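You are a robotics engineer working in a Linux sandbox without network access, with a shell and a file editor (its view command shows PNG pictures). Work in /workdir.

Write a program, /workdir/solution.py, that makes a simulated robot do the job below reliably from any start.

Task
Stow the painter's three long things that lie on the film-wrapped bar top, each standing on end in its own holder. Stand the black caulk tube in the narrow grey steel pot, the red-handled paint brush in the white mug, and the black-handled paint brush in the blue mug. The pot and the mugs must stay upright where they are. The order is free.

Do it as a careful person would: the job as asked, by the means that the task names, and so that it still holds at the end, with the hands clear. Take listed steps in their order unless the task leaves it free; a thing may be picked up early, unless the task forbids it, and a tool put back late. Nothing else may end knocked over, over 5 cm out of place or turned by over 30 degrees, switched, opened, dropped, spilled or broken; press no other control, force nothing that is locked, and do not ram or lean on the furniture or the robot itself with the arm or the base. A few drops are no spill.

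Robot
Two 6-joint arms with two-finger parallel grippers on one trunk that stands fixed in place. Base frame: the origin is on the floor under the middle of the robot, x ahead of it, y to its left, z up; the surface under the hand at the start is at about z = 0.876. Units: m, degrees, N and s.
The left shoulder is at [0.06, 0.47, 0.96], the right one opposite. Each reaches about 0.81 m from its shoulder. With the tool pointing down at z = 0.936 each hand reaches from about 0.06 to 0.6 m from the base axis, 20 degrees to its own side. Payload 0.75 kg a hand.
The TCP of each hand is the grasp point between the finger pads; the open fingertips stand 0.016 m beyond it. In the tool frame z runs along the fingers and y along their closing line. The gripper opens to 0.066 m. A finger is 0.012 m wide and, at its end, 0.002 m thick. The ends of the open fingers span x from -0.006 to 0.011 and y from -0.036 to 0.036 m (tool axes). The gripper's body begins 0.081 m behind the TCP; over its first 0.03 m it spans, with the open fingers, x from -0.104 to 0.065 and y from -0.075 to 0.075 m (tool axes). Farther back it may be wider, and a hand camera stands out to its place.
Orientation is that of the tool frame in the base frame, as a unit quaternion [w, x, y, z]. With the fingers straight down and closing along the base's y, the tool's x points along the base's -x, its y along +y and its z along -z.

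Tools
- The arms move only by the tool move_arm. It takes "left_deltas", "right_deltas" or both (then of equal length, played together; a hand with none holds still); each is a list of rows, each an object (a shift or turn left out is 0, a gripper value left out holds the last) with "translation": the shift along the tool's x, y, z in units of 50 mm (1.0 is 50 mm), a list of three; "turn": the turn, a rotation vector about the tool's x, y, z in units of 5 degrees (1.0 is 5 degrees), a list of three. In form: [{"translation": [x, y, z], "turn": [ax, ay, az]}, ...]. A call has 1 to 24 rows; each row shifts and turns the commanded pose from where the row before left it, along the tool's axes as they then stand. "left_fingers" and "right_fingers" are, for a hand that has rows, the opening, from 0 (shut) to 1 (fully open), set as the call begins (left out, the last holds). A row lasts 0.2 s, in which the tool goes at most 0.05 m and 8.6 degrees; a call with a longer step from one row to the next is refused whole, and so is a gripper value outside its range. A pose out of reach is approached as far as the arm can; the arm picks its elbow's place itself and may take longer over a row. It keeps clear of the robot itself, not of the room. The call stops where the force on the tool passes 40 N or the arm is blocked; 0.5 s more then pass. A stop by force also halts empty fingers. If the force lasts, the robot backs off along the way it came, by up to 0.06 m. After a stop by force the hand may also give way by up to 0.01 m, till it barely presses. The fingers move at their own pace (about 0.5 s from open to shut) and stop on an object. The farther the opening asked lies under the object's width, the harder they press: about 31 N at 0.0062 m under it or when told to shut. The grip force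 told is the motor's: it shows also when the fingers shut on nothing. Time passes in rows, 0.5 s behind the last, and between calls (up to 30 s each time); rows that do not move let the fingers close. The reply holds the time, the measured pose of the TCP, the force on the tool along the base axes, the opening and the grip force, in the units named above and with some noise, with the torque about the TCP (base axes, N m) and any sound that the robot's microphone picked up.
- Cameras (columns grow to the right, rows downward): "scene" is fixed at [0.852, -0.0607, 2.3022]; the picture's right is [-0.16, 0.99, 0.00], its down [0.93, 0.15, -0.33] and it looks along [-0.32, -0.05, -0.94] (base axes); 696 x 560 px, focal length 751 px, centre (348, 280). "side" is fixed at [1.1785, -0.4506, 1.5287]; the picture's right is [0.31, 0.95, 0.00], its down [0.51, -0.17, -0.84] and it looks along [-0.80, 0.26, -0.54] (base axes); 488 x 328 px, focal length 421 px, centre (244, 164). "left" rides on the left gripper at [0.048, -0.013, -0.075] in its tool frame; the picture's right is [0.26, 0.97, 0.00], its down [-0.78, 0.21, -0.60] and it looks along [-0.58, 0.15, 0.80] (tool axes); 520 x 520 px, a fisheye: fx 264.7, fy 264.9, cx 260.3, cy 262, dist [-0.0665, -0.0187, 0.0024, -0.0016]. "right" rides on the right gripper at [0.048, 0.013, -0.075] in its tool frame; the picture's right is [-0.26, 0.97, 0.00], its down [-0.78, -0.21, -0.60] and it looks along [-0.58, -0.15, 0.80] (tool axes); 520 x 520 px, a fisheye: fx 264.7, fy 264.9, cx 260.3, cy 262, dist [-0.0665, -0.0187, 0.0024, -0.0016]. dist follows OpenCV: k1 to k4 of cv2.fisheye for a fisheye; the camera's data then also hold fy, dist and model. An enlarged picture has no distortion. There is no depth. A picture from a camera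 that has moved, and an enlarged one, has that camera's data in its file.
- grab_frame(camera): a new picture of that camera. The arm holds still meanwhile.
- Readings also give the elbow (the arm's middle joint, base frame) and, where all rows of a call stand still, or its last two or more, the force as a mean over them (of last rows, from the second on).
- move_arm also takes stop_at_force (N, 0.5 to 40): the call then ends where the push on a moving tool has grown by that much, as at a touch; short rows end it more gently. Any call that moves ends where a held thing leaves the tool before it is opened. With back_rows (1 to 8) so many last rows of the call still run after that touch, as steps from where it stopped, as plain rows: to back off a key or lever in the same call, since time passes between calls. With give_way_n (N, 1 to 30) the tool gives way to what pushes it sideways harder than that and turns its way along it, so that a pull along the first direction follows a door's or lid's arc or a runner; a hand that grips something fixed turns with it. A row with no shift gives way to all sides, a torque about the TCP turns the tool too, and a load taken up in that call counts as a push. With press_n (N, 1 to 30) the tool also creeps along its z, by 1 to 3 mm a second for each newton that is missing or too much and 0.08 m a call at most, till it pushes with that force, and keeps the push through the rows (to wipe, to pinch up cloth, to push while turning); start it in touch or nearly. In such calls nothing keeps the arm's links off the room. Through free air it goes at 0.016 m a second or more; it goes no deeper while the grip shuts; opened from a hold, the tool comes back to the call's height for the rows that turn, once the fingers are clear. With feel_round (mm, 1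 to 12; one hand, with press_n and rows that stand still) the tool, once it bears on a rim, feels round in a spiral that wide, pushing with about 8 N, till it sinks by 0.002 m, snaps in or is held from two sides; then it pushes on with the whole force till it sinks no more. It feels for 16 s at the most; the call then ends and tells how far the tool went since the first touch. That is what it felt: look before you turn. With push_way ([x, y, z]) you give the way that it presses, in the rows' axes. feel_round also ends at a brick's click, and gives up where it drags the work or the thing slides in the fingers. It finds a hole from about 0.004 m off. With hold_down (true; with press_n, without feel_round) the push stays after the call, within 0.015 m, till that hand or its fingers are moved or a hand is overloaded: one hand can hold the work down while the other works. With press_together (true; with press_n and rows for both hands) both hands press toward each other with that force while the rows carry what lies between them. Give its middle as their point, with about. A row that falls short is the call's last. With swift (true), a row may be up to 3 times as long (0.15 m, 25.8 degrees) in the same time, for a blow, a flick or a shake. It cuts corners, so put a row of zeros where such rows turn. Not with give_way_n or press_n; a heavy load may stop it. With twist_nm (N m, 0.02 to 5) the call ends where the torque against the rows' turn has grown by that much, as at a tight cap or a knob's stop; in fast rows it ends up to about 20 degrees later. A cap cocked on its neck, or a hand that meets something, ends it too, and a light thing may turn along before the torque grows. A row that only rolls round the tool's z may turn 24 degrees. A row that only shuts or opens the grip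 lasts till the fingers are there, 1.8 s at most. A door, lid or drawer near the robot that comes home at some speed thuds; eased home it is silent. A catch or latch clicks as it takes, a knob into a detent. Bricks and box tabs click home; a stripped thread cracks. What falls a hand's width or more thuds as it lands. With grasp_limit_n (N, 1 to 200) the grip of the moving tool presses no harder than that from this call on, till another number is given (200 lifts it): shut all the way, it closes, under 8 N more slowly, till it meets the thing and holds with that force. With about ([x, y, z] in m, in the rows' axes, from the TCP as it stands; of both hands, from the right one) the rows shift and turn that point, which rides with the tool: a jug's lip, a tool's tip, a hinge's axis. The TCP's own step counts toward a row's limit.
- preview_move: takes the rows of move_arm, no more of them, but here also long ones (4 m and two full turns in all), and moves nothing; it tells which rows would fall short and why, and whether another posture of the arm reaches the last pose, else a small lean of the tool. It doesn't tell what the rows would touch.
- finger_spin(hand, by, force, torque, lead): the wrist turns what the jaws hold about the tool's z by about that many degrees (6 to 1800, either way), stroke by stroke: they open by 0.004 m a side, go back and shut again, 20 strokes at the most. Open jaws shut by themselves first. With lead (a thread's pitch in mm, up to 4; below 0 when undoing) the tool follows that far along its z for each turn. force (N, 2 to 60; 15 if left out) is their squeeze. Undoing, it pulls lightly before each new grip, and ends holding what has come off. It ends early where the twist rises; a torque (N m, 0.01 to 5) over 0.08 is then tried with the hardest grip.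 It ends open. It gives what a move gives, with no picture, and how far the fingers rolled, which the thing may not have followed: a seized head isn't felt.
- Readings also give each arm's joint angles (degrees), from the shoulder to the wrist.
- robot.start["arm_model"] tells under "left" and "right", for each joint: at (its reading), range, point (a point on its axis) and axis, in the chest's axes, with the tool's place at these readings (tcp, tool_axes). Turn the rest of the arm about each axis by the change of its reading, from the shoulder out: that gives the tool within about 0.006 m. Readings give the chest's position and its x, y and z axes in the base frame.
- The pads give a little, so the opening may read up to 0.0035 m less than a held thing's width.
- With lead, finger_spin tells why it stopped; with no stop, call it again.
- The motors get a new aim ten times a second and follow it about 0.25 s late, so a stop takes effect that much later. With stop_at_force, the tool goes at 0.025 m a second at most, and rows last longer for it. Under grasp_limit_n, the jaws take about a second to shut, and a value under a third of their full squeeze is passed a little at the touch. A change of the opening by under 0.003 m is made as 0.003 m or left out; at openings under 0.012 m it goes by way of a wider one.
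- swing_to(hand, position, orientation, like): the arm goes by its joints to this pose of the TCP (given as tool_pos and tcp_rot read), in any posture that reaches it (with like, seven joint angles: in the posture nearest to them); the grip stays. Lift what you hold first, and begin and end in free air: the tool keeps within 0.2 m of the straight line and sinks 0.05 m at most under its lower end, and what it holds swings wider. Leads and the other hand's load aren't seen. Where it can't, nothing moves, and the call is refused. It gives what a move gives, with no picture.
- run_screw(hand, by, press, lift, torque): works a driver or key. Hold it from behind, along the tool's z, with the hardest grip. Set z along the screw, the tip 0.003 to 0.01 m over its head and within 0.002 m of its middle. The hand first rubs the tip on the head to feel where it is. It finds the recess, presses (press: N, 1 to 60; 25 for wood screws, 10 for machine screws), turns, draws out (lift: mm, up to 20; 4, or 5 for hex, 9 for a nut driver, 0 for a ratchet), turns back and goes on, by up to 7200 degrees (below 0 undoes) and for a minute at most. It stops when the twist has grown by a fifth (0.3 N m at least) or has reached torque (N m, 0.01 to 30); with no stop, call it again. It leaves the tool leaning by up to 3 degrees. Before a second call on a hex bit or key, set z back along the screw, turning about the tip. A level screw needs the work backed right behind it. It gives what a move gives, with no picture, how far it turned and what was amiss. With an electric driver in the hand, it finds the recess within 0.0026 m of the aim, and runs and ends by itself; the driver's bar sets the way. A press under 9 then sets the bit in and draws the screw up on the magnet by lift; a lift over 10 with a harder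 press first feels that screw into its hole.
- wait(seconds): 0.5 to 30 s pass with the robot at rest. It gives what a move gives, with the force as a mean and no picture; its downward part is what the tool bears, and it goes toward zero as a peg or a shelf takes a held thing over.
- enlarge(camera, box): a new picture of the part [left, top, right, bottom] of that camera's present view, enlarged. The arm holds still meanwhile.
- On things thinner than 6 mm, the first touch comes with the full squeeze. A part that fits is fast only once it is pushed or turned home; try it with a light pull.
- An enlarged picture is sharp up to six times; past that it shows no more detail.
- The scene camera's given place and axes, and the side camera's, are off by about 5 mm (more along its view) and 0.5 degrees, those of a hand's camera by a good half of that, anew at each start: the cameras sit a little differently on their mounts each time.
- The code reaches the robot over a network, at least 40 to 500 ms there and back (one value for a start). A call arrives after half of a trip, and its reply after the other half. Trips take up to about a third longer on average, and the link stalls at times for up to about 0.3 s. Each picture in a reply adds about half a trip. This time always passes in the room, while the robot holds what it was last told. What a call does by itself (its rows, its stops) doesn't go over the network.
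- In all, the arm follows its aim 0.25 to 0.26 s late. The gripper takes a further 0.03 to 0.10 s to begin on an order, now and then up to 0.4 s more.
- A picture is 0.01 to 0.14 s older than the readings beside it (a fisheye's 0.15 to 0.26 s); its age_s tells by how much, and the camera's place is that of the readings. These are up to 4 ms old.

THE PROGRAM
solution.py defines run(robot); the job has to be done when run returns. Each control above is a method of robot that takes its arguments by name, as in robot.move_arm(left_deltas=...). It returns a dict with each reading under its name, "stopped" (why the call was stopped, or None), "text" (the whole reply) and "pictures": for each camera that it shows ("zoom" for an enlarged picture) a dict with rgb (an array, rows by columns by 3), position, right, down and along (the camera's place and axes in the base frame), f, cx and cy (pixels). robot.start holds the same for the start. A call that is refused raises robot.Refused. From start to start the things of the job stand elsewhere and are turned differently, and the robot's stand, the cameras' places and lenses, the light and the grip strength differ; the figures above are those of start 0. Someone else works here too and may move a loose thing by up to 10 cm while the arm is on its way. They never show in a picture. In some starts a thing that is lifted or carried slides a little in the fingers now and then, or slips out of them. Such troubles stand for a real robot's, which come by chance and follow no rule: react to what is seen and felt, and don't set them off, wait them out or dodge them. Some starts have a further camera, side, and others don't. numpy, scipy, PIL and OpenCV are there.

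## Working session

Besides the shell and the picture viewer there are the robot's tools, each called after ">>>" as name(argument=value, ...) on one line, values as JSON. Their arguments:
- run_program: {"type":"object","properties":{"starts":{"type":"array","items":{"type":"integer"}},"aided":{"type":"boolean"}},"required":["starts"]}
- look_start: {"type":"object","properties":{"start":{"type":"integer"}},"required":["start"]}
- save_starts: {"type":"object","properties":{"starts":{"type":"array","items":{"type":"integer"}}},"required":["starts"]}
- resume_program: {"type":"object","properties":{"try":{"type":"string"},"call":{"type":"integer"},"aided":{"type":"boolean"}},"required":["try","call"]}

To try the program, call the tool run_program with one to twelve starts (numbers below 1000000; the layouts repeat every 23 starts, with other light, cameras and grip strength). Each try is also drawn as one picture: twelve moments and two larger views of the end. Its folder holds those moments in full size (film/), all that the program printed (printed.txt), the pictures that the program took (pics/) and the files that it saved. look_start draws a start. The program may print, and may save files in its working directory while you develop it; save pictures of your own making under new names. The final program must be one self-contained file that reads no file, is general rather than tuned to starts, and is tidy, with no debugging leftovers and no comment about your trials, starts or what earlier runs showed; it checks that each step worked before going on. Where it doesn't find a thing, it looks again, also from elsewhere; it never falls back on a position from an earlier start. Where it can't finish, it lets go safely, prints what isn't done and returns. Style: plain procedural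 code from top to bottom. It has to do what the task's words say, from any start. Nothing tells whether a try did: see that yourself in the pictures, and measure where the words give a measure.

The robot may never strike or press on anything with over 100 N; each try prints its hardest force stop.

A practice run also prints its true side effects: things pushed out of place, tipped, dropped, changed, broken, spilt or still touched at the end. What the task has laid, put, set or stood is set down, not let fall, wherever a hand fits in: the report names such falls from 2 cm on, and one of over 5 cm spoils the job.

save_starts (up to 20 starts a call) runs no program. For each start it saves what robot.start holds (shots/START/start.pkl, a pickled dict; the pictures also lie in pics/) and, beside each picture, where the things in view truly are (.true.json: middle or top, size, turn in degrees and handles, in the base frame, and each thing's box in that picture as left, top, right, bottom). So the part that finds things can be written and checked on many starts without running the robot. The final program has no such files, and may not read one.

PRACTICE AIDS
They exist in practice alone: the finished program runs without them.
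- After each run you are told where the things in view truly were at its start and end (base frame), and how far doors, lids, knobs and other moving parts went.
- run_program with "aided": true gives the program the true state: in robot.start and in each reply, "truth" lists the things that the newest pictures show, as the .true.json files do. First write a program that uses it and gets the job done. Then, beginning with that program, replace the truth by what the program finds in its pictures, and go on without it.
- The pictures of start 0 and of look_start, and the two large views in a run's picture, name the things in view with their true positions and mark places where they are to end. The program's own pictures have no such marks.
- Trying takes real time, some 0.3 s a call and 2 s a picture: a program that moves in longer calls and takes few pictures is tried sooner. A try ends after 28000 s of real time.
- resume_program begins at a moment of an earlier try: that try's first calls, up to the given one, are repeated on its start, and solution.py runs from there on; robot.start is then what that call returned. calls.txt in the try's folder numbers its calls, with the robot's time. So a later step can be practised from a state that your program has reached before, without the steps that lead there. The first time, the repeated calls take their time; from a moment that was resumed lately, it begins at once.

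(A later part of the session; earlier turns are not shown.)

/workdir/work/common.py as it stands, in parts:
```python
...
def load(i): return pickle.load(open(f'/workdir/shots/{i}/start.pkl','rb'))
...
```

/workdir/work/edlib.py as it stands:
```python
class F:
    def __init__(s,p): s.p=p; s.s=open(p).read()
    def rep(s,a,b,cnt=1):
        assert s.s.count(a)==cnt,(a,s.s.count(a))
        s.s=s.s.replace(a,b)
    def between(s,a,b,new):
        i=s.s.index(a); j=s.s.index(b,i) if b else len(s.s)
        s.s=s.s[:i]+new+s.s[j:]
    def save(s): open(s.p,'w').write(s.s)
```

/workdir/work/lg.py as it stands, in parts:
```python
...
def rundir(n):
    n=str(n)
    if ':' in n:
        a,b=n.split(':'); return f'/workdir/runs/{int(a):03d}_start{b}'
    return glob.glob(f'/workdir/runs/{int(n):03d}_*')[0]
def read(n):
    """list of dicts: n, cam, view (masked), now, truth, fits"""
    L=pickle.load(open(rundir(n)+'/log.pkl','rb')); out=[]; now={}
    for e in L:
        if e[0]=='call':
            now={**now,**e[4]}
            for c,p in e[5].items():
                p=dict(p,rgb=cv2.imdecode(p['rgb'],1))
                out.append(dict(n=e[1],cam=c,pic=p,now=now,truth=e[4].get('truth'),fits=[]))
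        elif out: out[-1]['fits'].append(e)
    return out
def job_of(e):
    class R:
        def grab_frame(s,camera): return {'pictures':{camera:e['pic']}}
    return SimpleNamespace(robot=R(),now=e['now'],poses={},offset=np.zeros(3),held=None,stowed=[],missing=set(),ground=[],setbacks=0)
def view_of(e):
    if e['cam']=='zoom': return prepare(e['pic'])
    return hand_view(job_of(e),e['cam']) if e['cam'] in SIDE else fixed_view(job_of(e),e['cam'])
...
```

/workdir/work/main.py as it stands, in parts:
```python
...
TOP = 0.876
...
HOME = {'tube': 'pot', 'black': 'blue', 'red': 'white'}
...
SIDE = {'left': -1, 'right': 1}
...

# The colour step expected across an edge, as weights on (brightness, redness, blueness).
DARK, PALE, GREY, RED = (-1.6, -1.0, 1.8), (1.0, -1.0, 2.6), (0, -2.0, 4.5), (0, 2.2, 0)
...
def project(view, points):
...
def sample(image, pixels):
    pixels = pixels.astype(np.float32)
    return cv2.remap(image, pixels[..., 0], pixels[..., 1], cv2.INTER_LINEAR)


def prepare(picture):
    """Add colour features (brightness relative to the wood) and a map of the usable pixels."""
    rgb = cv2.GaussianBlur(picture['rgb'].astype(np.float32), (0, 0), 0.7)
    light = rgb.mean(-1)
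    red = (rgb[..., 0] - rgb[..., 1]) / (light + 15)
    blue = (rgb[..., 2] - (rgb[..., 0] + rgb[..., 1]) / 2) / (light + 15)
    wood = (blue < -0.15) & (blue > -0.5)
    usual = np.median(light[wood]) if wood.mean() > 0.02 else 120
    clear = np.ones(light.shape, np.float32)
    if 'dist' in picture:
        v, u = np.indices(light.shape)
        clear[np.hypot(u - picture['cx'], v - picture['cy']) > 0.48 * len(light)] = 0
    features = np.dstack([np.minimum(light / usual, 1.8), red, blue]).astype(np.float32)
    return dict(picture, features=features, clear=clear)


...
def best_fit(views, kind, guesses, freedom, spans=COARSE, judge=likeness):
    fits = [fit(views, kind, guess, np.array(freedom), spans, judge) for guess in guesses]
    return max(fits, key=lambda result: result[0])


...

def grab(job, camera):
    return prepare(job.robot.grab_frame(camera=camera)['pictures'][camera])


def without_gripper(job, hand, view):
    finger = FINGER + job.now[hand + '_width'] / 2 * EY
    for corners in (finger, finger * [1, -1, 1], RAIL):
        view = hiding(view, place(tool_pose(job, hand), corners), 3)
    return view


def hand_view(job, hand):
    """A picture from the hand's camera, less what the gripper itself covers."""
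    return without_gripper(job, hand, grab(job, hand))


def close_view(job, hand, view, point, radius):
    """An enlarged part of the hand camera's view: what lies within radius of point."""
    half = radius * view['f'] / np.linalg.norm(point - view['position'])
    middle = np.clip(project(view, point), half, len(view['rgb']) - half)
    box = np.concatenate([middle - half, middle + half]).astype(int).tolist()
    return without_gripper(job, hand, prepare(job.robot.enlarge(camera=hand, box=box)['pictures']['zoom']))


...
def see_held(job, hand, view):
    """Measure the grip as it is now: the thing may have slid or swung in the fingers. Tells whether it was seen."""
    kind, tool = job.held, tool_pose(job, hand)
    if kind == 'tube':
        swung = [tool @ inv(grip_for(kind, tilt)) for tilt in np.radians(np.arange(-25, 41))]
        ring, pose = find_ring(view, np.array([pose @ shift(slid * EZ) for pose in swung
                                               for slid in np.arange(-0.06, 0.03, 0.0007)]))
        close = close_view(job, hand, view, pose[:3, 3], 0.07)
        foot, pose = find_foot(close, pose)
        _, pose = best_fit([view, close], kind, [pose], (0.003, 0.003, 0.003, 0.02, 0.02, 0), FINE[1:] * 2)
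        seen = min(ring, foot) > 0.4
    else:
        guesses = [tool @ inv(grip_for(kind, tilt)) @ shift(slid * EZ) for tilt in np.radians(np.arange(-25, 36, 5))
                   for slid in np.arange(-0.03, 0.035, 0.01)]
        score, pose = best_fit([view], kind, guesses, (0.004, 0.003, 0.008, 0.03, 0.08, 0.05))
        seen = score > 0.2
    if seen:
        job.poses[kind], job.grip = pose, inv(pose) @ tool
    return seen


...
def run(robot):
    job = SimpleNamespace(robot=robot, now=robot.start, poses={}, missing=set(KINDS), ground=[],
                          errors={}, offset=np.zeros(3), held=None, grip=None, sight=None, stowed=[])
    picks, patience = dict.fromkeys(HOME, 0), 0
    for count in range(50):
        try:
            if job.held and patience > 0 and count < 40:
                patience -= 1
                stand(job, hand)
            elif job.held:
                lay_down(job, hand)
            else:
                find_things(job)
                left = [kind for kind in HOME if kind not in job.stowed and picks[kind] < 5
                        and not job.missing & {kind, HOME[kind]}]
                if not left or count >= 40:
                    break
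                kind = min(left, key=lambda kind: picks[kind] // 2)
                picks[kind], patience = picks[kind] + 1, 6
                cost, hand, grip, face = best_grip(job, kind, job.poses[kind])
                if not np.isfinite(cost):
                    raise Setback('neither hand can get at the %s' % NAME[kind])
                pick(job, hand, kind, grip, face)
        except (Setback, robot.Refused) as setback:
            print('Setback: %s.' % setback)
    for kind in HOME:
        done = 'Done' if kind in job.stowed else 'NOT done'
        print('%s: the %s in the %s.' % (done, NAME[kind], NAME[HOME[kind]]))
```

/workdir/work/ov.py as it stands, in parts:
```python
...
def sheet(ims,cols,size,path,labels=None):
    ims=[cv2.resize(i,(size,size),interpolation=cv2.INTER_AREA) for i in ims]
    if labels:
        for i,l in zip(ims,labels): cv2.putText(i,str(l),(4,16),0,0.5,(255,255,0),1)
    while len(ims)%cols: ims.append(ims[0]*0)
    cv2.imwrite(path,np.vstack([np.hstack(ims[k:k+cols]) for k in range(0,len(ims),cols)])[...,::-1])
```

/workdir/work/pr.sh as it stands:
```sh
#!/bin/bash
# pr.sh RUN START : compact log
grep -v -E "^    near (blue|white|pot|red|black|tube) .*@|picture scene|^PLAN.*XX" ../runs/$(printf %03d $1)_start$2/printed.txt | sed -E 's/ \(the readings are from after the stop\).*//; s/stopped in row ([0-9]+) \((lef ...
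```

```bash
cd /workdir/work; cat t7.py; cat > wb4.py <<'E'
from lg import *
import os
ims=[];lab=[]
for n in (9,34,38,3):
    S=pickle.load(open(f'/workdir/shots/{n}/start.pkl','rb')); job=SimpleNamespace(now=S)
    h='right'; v=prepare(S['pictures'][h])
    rgb=v['rgb'][without_gripper(job,h,v)['clear']<v['clear']]; light=rgb.mean(-1)
    m=rgb[light<np.percentile(light,60)].mean(0); g=np.array([1.06,1.015,0.925])*m.mean()/m
    ims+=[v['rgb'].copy(),np.clip(v['rgb']*g,0,255).astype(np.uint8)]; lab+=[n,'balanced']
sheet(ims,4,390,'a.png',lab)
T=[]
for d in sorted(glob.glob('/workdir/shots/*')):
    S=pickle.load(open(d+'/start.pkl','rb')); v=prepare(S['pictures']['scene'])
    P=np.array([[x,y,TOP] for x in np.arange(0.35,0.62,0.01) for y in np.arange(-0.3,0.35,0.01)])
    px=sample(v['rgb'].astype(np.float32),project(v,P)[None])[0]; m=np.median(px,0); T.append([*m/m.mean(),m.mean()])
    print(os.path.basename(d),np.round(T[-1],3),'side' in S['pictures'],end=' | ')
print(np.mean(T,0),np.std(T,0))
E
python3 wb4.py
```

```text
from common import load, truth, loadpic
from main import *
import sys,time
def truepose(th,k):
    t=th[k]
    if k in BORE: return shift([*t['top'][:2],t['top'][2]-FLOOR[k]])
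    ti=np.radians(t['tilt']); y=np.radians(t['yaw'])
    if k=='tube':
        a=np.array([-np.cos(y)*np.sin(ti),-np.sin(y)*np.sin(ti),np.cos(ti)]); c=0.14
    else: a=heading(y); c=0.111
    return posed(k,np.array(t['centre'])+(KEY[k]-c)*a,a)
if __name__=='__main__':
  cam=sys.argv[1]
  for i in range(int(sys.argv[2]),int(sys.argv[3])):
    th=truth(i); v=prepare(load(i)['pictures'][cam]); s=f'{i:2d} '; t=time.time()
    for k in ('blue','white','pot','tube','red','black'):
        f=lambda v: search_bar(v,k)
        sc,pose=f(v)
        p0=truepose(th,k) if k in th else pose
        e=np.linalg.norm((key_point(k,pose)-key_point(k,p0))[:2])+np.linalg.norm(pose[:3,2]-p0[:3,2])*0.05
        v=hiding_thing(v,k,pose)
        s2,_=f(v)
        s+=f"{k} {sc:.2f} {e*1000:3.0f}{'!' if e>0.035 else ' '}({s2:.2f})| "
    s+='standing %.2f'%search_bar(v,'tube',True)[0]
    print(s,round(time.time()-t,1),flush=True)
0 [  1.18    1.007   0.814 114.441] True | 1 [  1.146   1.014   0.84  100.441] True | 10 [  1.179   1.025   0.796 108.085] True | 11 [  1.178   1.017   0.805 126.883] True | 12 [  1.141   1.027   0.832 100.886] True | 13 [  1.151   1.015   0.834 141.642] True | 14 [  1.165   1.012   0.823 114.785] True | 15 [  1.207   1.01    0.783 118.015] True | 16 [  1.136   1.021   0.843 129.936] True | 17 [  1.18    1.017   0.804 135.305] True | 18 [  1.118   1.034   0.848 103.888] True | 19 [  1.131   1.022   0.847 126.716] True | 2 [  1.199   1.003   0.798 103.347] True | 20 [ 1.141  0.991  0.868 87.407] True | 21 [ 1.172  1.014  0.814 98.806] True | 22 [  1.244   1.006   0.751 115.693] True | 23 [  1.204   1.011   0.785 123.111] True | 24 [  1.141   1.006   0.854 121.845] True | 25 [  1.164   1.023   0.812 121.475] True | 26 [  1.212   1.02    0.768 119.012] True | 27 [  1.204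   1.021   0.775 107.045] True | 28 [  1.202   1.005   0.793 114.937] True | 29 [  1.195   1.026   0.778 120.93 ] True | 3 [  1.165   1.029   0.806 127.568] True | 30 [ 1.173  1.016  0.812 89.542] True | 31 [  1.239   1.007   0.754 125.048] True | 32 [  1.175   1.017   0.807 101.153] True | 33 [  1.139   1.005   0.856 112.578] True | 34 [ 1.133  1.011  0.856 82.351] True | 35 [  1.228   1.022   0.751 127.88 ] True | 36 [  1.209   1.026   0.766 137.35 ] True | 37 [  1.211   1.019   0.77  118.208] True | 38 [  1.254   1.      0.746 100.834] True | 39 [  1.204   1.017   0.779 109.128] True | 4 [  1.146   1.029   0.825 117.007] True | 5 [  1.204   1.013   0.783 117.885] True | 6 [  1.142   1.03    0.828 106.77 ] True | 7 [  1.159   1.009   0.831 110.32 ] True | 8 [  1.123   1.032   0.845 114.224] True | 9 [  1.198   1.018   0.784 129.3  ] True | [  1.177181    1.0162351   0.8065839 114.54442  ] [3.4691874e-02 9.3848929e-03 3.3048738e-02 1.3252164e+01]
```

View /workdir/work/a.png

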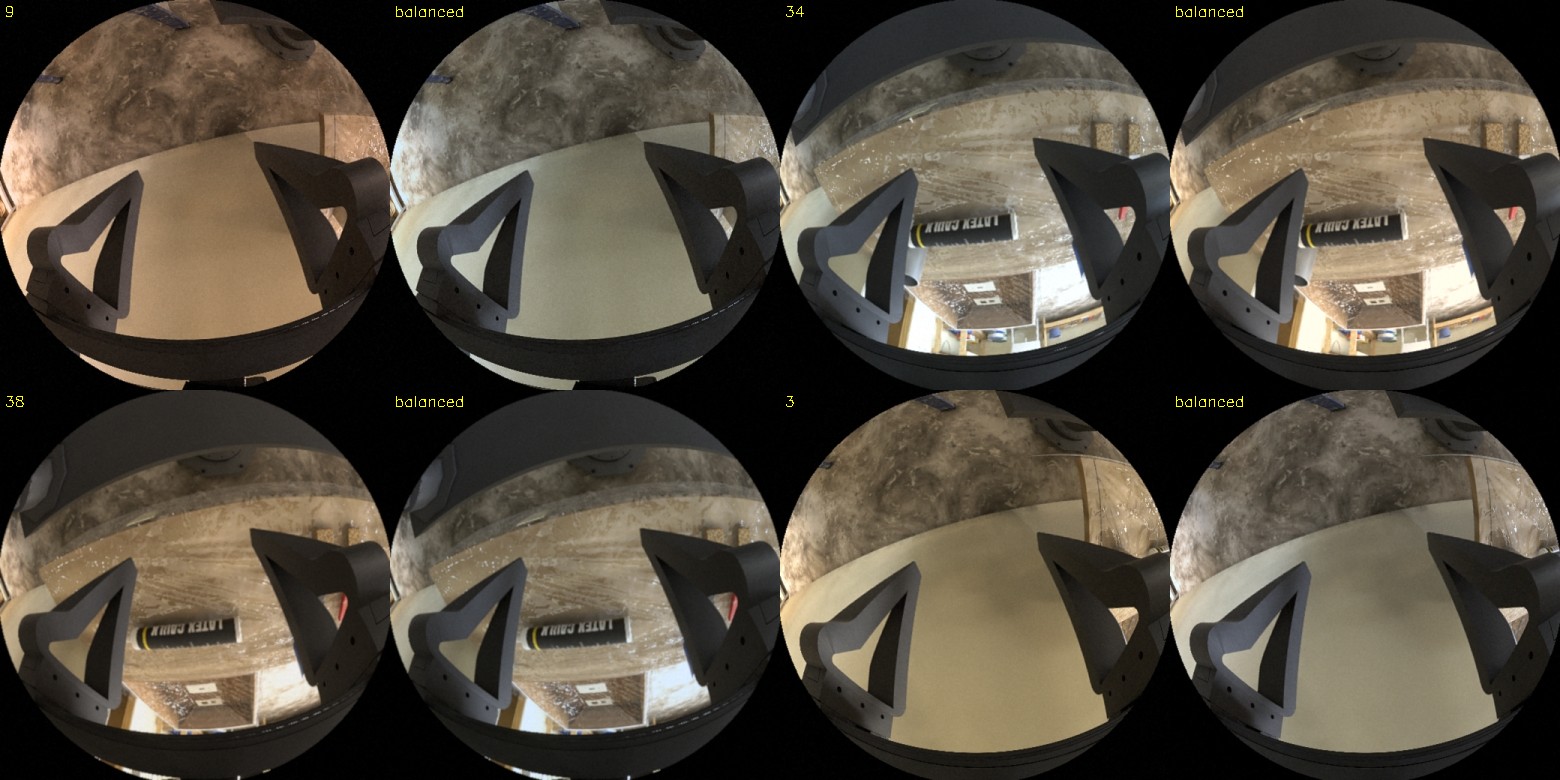

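```bash
cd /workdir/work; python3 - <<'E'
from edlib import F
f=F('main.py')
f.rep('''def prepare(picture):
    """Add colour features (brightness relative to the wood) and a map of the usable pixels."""
    rgb = cv2.GaussianBlur(picture['rgb'].astype(np.float32), (0, 0), 0.7)
''','''def prepare(picture, gains=1):
    """Add colour features (brightness relative to the wood) and a map of the usable pixels."""
    rgb = cv2.GaussianBlur(np.minimum(picture['rgb'] * gains, 255).astype(np.float32), (0, 0), 0.7)
''')
f.rep('''def grab(job, camera):
    return prepare(job.robot.grab_frame(camera=camera)['pictures'][camera])
''','''def grab(job, camera):
    return prepare(job.robot.grab_frame(camera=camera)['pictures'][camera], job.gains.get(camera, 1))
''')
f.rep('''def hand_view(job, hand):''','''def colour_gains(job, camera):
    """The gains that take out a camera's colour cast, judged at the start by the grey gripper or the bar's wood."""
    view = prepare(job.robot.start['pictures'][camera])
    if camera in SIDE:
        rgb = view['rgb'][without_gripper(job, camera, view)['clear'] < view['clear']]
        colour, tint = rgb[rgb.mean(-1) < np.percentile(rgb.mean(-1), 60)].mean(0), GRIPPER_TINT
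    else:
        bar = np.array([[[x, y, TOP] for x in np.arange(0.35, 0.62, 0.01) for y in np.arange(-0.3, 0.35, 0.01)]])
        colour, tint = np.median(sample(view['rgb'].astype(np.float32), project(view, bar))[0], 0), WOOD_TINT
    return tint * (colour.mean() / colour)


def hand_view(job, hand):''')
f.rep('''    return without_gripper(job, hand, prepare(job.robot.enlarge(camera=hand, box=box)['pictures']['zoom']))
''','''    picture = job.robot.enlarge(camera=hand, box=box)['pictures']['zoom']
    return without_gripper(job, hand, prepare(picture, job.gains[hand]))
''')
f.rep('''# The colour step expected across an edge''','''# The usual shares of red, green and blue in the gripper and in the bar top.
GRIPPER_TINT, WOOD_TINT = (1.06, 1.015, 0.925), (1.175, 1.015, 0.81)
# The colour step expected across an edge''')
f.rep('''        score, pose = best_fit([view], kind, guesses, (0.004, 0.003, 0.008, 0.03, 0.08, 0.05))
        seen = score > 0.2
''','''        score, pose = best_fit([view], kind, guesses, (0.004, 0.003, 0.008, 0.03, 0.08, 0.05), judge=edge_match)
        seen = score > 0.45
''')
f.rep('''    picks, patience = dict.fromkeys(HOME, 0), 0
''','''    job.gains = {camera: colour_gains(job, camera) for camera in ('scene', *SIDE)}
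    picks, patience = dict.fromkeys(HOME, 0), 0
''')
f.save()
f=F('t7.py')
f.rep('''v=prepare(load(i)['pictures'][cam]);''','''S=load(i); v=prepare(S['pictures'][cam],colour_gains(SimpleNamespace(robot=SimpleNamespace(start=S),now=S),cam) if len(sys.argv)>4 else 1);''')
f.save()
f=F('lg.py')
f.rep('''    L=pickle.load(open(rundir(n)+'/log.pkl','rb')); out=[]; now={}
''','''    L=pickle.load(open(rundir(n)+'/log.pkl','rb')); out=[]; now={}
    import json,os
    gains={'left':1,'right':1}
    if not os.environ.get('NOWB'):
      try:
        P={}
        for c in ('scene','left','right'):
            j=json.load(open(rundir(n)+f'/pics/000_{c}.json')); P[c]=dict({k:np.array(v) if isinstance(v,list) else v for k,v in j.items()},rgb=cv2.imread(rundir(n)+f'/pics/000_{c}.png')[...,::-1].copy())
        J=SimpleNamespace(robot=SimpleNamespace(start={'pictures':P}),now=L[0][4]); gains={c:colour_gains(J,c) for c in P}
      except Exception as ex: print('no gains',repr(ex))
''')
f.rep('''truth=e[4].get('truth'),fits=[]))''','''truth=e[4].get('truth'),fits=[],gains=gains,src=e[3].get('camera')))''')
f.rep('''ground=[],setbacks=0)''','''ground=[],setbacks=0,gains=e['gains'])''')
f.rep('''return prepare(e['pic'])''','''return prepare(e['pic'],e['gains'][e['src']])''')
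f.save()
E
cat ../runs/020_start112/pics/000_left.json | head -c 600; echo; (OMP_NUM_THREADS=1 python3 t7.py scene 0 20 wb > t7a.txt & OMP_NUM_THREADS=1 python3 t7.py scene 20 40 wb > t7b.txt; wait); cat t7a.txt t7b.txt
```

```text
{"position": [0.2139, 0.1119, 1.1594], "right": [-0.2573, 0.9663, 0.0108], "down": [0.7784, 0.2007, 0.5949], "along": [0.5726, 0.1614, -0.8037], "f": 264.7, "cx": 260.3, "cy": 262.0, "fy": 264.9, "dist": [-0.0665, -0.0187, 0.0024, -0.0016], "model": "fisheye", "age_s": 0.224}
 0 blue 0.77   5 (0.49)| white 0.89   4 (0.51)| pot 0.84   5 (0.39)| tube 0.79   6 (0.29)| red 0.92   5 (0.18)| black 0.70   4 (0.22)| standing 0.25 9.6
 1 blue 0.79  11 (0.40)| white 0.76   6 (0.38)| pot 0.72  10 (0.44)| tube 0.61  13 (0.23)| red 0.87   9 (0.16)| black 0.63  10 (0.36)| standing 0.18 10.4
 2 blue 0.75   4 (0.44)| white 0.82   5 (0.39)| pot 0.81   6 (0.43)| tube 0.71   8 (0.29)| red 0.92   5 (0.15)| black 0.69   5 (0.44)| standing 0.16 10.4
 3 blue 0.75  16 (0.46)| white 0.79  16 (0.43)| pot 0.85  16 (0.32)| tube 0.74  18 (0.26)| red 0.90  20 (0.15)| black 0.71  19 (0.41)| standing 0.15 10.1
 4 blue 0.81  11 (0.44)| white 0.75   7 (0.39)| pot 0.68   5 (0.45)| tube 0.64   8 (0.28)| red 0.87  10 (0.13)| black 0.64  11 (0.25)| standing 0.18 10.4
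 5 blue 0.80   5 (0.47)| white 0.83   5 (0.39)| pot 0.81   7 (0.42)| tube 0.70   6 (0.28)| red 0.92   6 (0.15)| black 0.69   5 (0.32)| standing 0.10 11.3
 6 blue 0.81  18 (0.42)| white 0.77   0 (0.40)| pot 0.73  15 (0.39)| tube 0.69  24 (0.30)| red 0.88  23 (0.19)| black 0.67  22 (0.36)| standing 0.15 10.8
 7 blue 0.80  10 (0.43)| white 0.79   0 (0.42)| pot 0.77   6 (0.39)| tube 0.73  11 (0.18)| red 0.90  11 (0.15)| black 0.70  10 (0.48)| standing 0.07 11.4
 8 blue 0.71   3 (0.41)| white 0.79   0 (0.39)| pot 0.76   7 (0.33)| tube 0.76   8 (0.25)| red 0.89   7 (0.15)| black 0.71   5 (0.44)| standing 0.13 12.0
 9 blue 0.78  11 (0.49)| white 0.85   8 (0.44)| pot 0.84  13 (0.38)| tube 0.71  13 (0.14)| red 0.89  15 (0.18)| black 0.72  10 (0.31)| standing 0.19 11.0
10 blue 0.79   9 (0.47)| white 0.81  11 (0.40)| pot 0.78  10 (0.35)| tube 0.78   9 (0.41)| red 0.90   9 (0.14)| black 0.74  10 (0.44)| standing 0.12 10.1
11 blue 0.79   9 (0.46)| white 0.83  10 (0.36)| pot 0.78  11 (0.36)| tube 0.72  10 (0.27)| red 0.34  11 (0.15)| black 0.68   9 (0.35)| standing 0.11 9.8
12 blue 0.78  16 (0.44)| white 0.78  12 (0.38)| pot 0.76  12 (0.39)| tube 0.72  14 (0.27)| red 0.91  15 (0.15)| black 0.67  15 (0.39)| standing 0.22 10.0
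13 blue 0.44   5 (0.47)| white 0.85   4 (0.39)| pot 0.81   0 (0.33)| tube 0.74   3 (0.41)| red 0.90  10 (0.15)| black 0.71   2 (0.34)| standing 0.12 9.9
14 blue 0.81  13 (0.43)| white 0.79   0 (0.39)| pot 0.75  10 (0.41)| tube 0.66  13 (0.27)| red 0.87  11 (0.15)| black 0.65  11 (0.41)| standing 0.03 10.2
15 blue 0.84   7 (0.48)| white 0.78   6 (0.48)| pot 0.82   5 (0.39)| tube 0.78   3 (0.31)| red 0.91   7 (0.13)| black 0.69   6 (0.36)| standing 0.09 10.5
16 blue 0.74   6 (0.43)| white 0.80  12 (0.47)| pot 0.74   5 (0.34)| tube 0.74   9 (0.28)| red 0.86  16 (0.15)| black 0.73  10 (0.47)| standing 0.21 10.3
17 blue 0.74  15 (0.46)| white 0.82  18 (0.39)| pot 0.80  17 (0.40)| tube 0.70  18 (0.26)| red 0.90  20 (0.15)| black 0.69  16 (0.35)| standing 0.22 10.9
18 blue 0.75  20 (0.42)| white 0.80  25 (0.46)| pot 0.79  24 (0.39)| tube 0.77  23 (0.45)| red 0.91  25 (0.15)| black 0.74  21 (0.44)| standing 0.16 10.1
19 blue 0.79  10 (0.41)| white 0.77   9 (0.31)| pot 0.62   9 (0.32)| tube 0.67  12 (0.27)| red 0.88  12 (0.16)| black 0.65  12 (0.36)| standing 0.05 10.6
20 blue 0.81  20 (0.38)| white 0.73  18 (0.37)| pot 0.71  16 (0.33)| tube 0.63  19 (0.47)| red 0.68  19 (0.26)| black 0.41 364!(0.37)| standing 0.31 10.4
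21 blue 0.74  27 (0.42)| white 0.70  27 (0.40)| pot 0.79  18 (0.44)| tube 0.72  23 (0.33)| red 0.90  27 (0.14)| black 0.71  26 (0.46)| standing 0.13 10.5
22 blue 0.71  13 (0.40)| white 0.72  12 (0.44)| pot 0.90   0 (0.41)| tube 0.78  10 (0.27)| red 0.91  17 (0.16)| black 0.72  14 (0.41)| standing 0.17 10.8
23 blue 0.78  12 (0.47)| white 0.81   0 (0.35)| pot 0.78   0 (0.37)| tube 0.62  14 (0.30)| red 0.88  13 (0.20)| black 0.68  12 (0.35)| standing 0.15 10.7
24 blue 0.76   6 (0.42)| white 0.75   0 (0.38)| pot 0.72   6 (0.42)| tube 0.72   8 (0.33)| red 0.90   5 (0.19)| black 0.71   5 (0.46)| standing 0.17 9.8
25 blue 0.79  13 (0.46)| white 0.84  12 (0.37)| pot 0.74  13 (0.39)| tube 0.70  16 (0.30)| red 0.90  17 (0.15)| black 0.68  17 (0.39)| standing 0.18 10.9
26 blue 0.50 276!(0.40)| white 0.50 307!(0.49)| pot 0.83  11 (0.38)| tube 0.78  10 (0.30)| red 0.92  11 (0.15)| black 0.70  10 (0.35)| standing 0.13 10.9
27 blue 0.76   2 (0.52)| white 0.89   6 (0.44)| pot 0.84   6 (0.33)| tube 0.77   6 (0.24)| red 0.92   8 (0.16)| black 0.72   4 (0.41)| standing 0.16 11.3
28 blue 0.81  13 (0.46)| white 0.80  14 (0.44)| pot 0.79  12 (0.39)| tube 0.68  13 (0.26)| red 0.89  15 (0.15)| black 0.66  14 (0.32)| standing 0.19 11.6
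29 blue 0.75   6 (0.46)| white 0.82   0 (0.41)| pot 0.87   9 (0.35)| tube 0.78  11 (0.25)| red 0.90  10 (0.15)| black 0.69   9 (0.40)| standing 0.11 11.0
30 blue 0.82   7 (0.41)| white 0.76   3 (0.37)| pot 0.75  10 (0.40)| tube 0.67   7 (0.28)| red 0.56   5 (0.14)| black 0.52   9 (0.40)| standing 0.21 10.0
31 blue 0.83   3 (0.49)| white 0.81   0 (0.54)| pot 0.83   1 (0.34)| tube 0.70   4 (0.27)| red 0.88   5 (0.13)| black 0.61   6 (0.37)| standing 0.13 9.8
32 blue 0.78  25 (0.45)| white 0.78  29 (0.38)| pot 0.84  17 (0.38)| tube 0.72  23 (0.26)| red 0.89  26 (0.16)| black 0.73  24 (0.23)| standing 0.13 9.7
33 blue 0.80   8 (0.39)| white 0.74   4 (0.35)| pot 0.72   5 (0.37)| tube 0.68   5 (0.26)| red 0.90   6 (0.15)| black 0.71   5 (0.46)| standing 0.16 10.0
34 blue 0.82  11 (0.38)| white 0.77  12 (0.41)| pot 0.72  15 (0.32)| tube 0.63  13 (0.28)| red 0.37 256!(0.14)| black 0.65  11 (0.30)| standing 0.20 10.2
35 blue 0.76   6 (0.51)| white 0.88   6 (0.55)| pot 0.86  11 (0.35)| tube 0.72  10 (0.23)| red 0.89   9 (0.16)| black 0.68   7 (0.19)| standing 0.24 10.6
36 blue 0.74   7 (0.47)| white 0.80  11 (0.49)| pot 0.86  12 (0.35)| tube 0.73  12 (0.25)| red 0.89  11 (0.15)| black 0.70   8 (0.48)| standing 0.12 10.9
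37 blue 0.78   9 (0.46)| white 0.81   8 (0.38)| pot 0.81  12 (0.44)| tube 0.66  12 (0.29)| red 0.92   8 (0.21)| black 0.69   9 (0.37)| standing 0.13 10.8
38 blue 0.82  11 (0.48)| white 0.78   7 (0.42)| pot 0.69  10 (0.46)| tube 0.73  10 (0.31)| red 0.91  13 (0.16)| black 0.71  10 (0.45)| standing 0.20 9.9
39 blue 0.79   8 (0.46)| white 0.80  11 (0.44)| pot 0.82   9 (0.34)| tube 0.74  10 (0.33)| red 0.66  16 (0.14)| black 0.70   9 (0.45)| standing 0.27 10.3
```

```bash
cd /workdir/work; for s in 105 106 107 108 109 110 111; do echo == $s; ./pr.sh 20 $s | grep -E "Setback|PLAN|stopped|STAND|NOT" | cut -c1-170; done; cat main.py harness.py > ../solution.py
```

```text
== 105
PLAN tube cost 0.61 right tilt 15
    STAND tube thing 0.79 foot [1.6,-0.3,2.6] lean 2
PLAN black cost 1.16 left tilt 5
    STAND black thing 0.62 foot [-10.7,1.,3.] lean 27
PLAN red cost 0.31 left tilt 15
  #150 t258 left rows 8 {} pos [388.,166.,938.6] F [-2.,2.,-1.] w 0.0000 stopped in row 7 (left hand): the held thing left the tool; the commanded pose is now the measure
Setback: the red-handled brush slipped out of the fingers.
PLAN red cost 0.30 left tilt 15
  #172 t302 left rows 8 {} pos [377.2,184.7,942.5] F [-1.,2.,0.] w 0.0000 stopped in row 8 (left hand): the held thing left the tool; the commanded pose is now the measur
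Setback: the red-handled brush slipped out of the fingers.
PLAN red cost 0.30 left tilt 15
Setback: the red-handled brush moved in the fingers.
    STAND red thing 0.79 foot [-14.2,-14.2,4.7] lean 31
== 106
PLAN tube cost 0.68 right tilt 15
    STAND tube thing 0.69 foot [3.1,-3.1,0.] lean 1
PLAN black cost 0.80 left tilt 15
  #92 t121 left rows 4 {} pos [378.7,116.7,966.5] F [4.,-4.,2.] w 0.0000 stopped in row 4 (left hand): the held thing left the tool; the commanded pose is now the measure
Setback: the black-handled brush slipped out of the fingers.
PLAN black cost 0.93 left tilt 15
Setback: the black-handled brush moved in the fingers.
    STAND black thing 0.68 foot [-25.7,2.,11.9] lean 34
PLAN red cost 0.31 left tilt 15
    STAND red thing 0.86 foot [-19.7,-15.8,6.5] lean 33
== 107
PLAN tube cost 0.37 right tilt 15
    STAND tube thing 0.73 foot [0.2,-0.5,5.5] lean 4
PLAN black cost 1.26 left tilt 5
    STAND black thing 0.66 foot [-22.7,-0.3,8.9] lean 33
PLAN red cost 0.30 left tilt 15
    STAND red thing 0.87 foot [-27.6,-5.1,8.8] lean 34
== 108
PLAN tube cost 0.63 right tilt 15
Setback: the caulk tube did not go into the steel pot.
Setback: the caulk tube did not go into the steel pot.
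Setback: the caulk tube did not go into the steel pot.
Setback: the caulk tube is not seen where the fingers should hold it.
Setback: the caulk tube is not seen where the fingers should hold it.
Setback: the caulk tube is not seen where the fingers should hold it.
PLAN tube cost 0.79 right tilt 15
Setback: the caulk tube is not where it was.
PLAN black cost 2.43 left tilt 5
    STAND black thing 0.56 foot [-9.8,1.1,-0.8] lean 27
PLAN red cost 1.01 left tilt 5
    STAND red thing 0.82 foot [-19.8,-12.8,6.5] lean 33
PLAN tube cost 0.96 right tilt 15
    STAND tube thing 0.57 foot [1.,1.6,1.8] lean 4
== 109
PLAN tube cost 0.65 right tilt 15
    STAND tube thing 0.74 foot [5.3,-0.5,0.7] lean 5
PLAN black cost 1.18 left tilt 5
    STAND black thing 0.69 foot [-14.4,0.6,4.8] lean 29
PLAN red cost 0.30 left tilt 15
Setback: the red-handled brush is not where it was.
PLAN red cost 0.34 left tilt 15
    STAND red thing 0.75 foot [-9.5,-0.3,1.4] lean 23
== 110
PLAN tube cost 1.19 right tilt 15
Setback: the caulk tube did not go into the steel pot.
Setback: the caulk tube moved in the fingers.
    STAND tube thing 0.09 foot [-4.2,-2.1,11.] lean 4
Setback: the caulk tube is not seen standing in the steel pot.
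    STAND tube thing 0.70 foot [-1.9,-2.6,4.2] lean 3
PLAN black cost 0.62 left tilt 15
    STAND black thing 0.63 foot [-23.9,1.8,6.4] lean 33
PLAN red cost 0.32 left tilt 15
Setback: the red-handled brush moved in the fingers.
    STAND red thing 0.83 foot [-17.7,-13.5,6.3] lean 33
== 111
PLAN tube cost 0.82 right tilt 15
Setback: the caulk tube moved in the fingers.
    STAND tube thing 0.61 foot [4.8,0.4,3.5] lean 1
PLAN black cost 1.35 left tilt 5
    STAND black thing 0.69 foot [-20.,-1.8,10.] lean 31
PLAN red cost 0.92 left tilt 5
    STAND red thing 0.77 foot [-16.4,-11.3,5.2] lean 31
```

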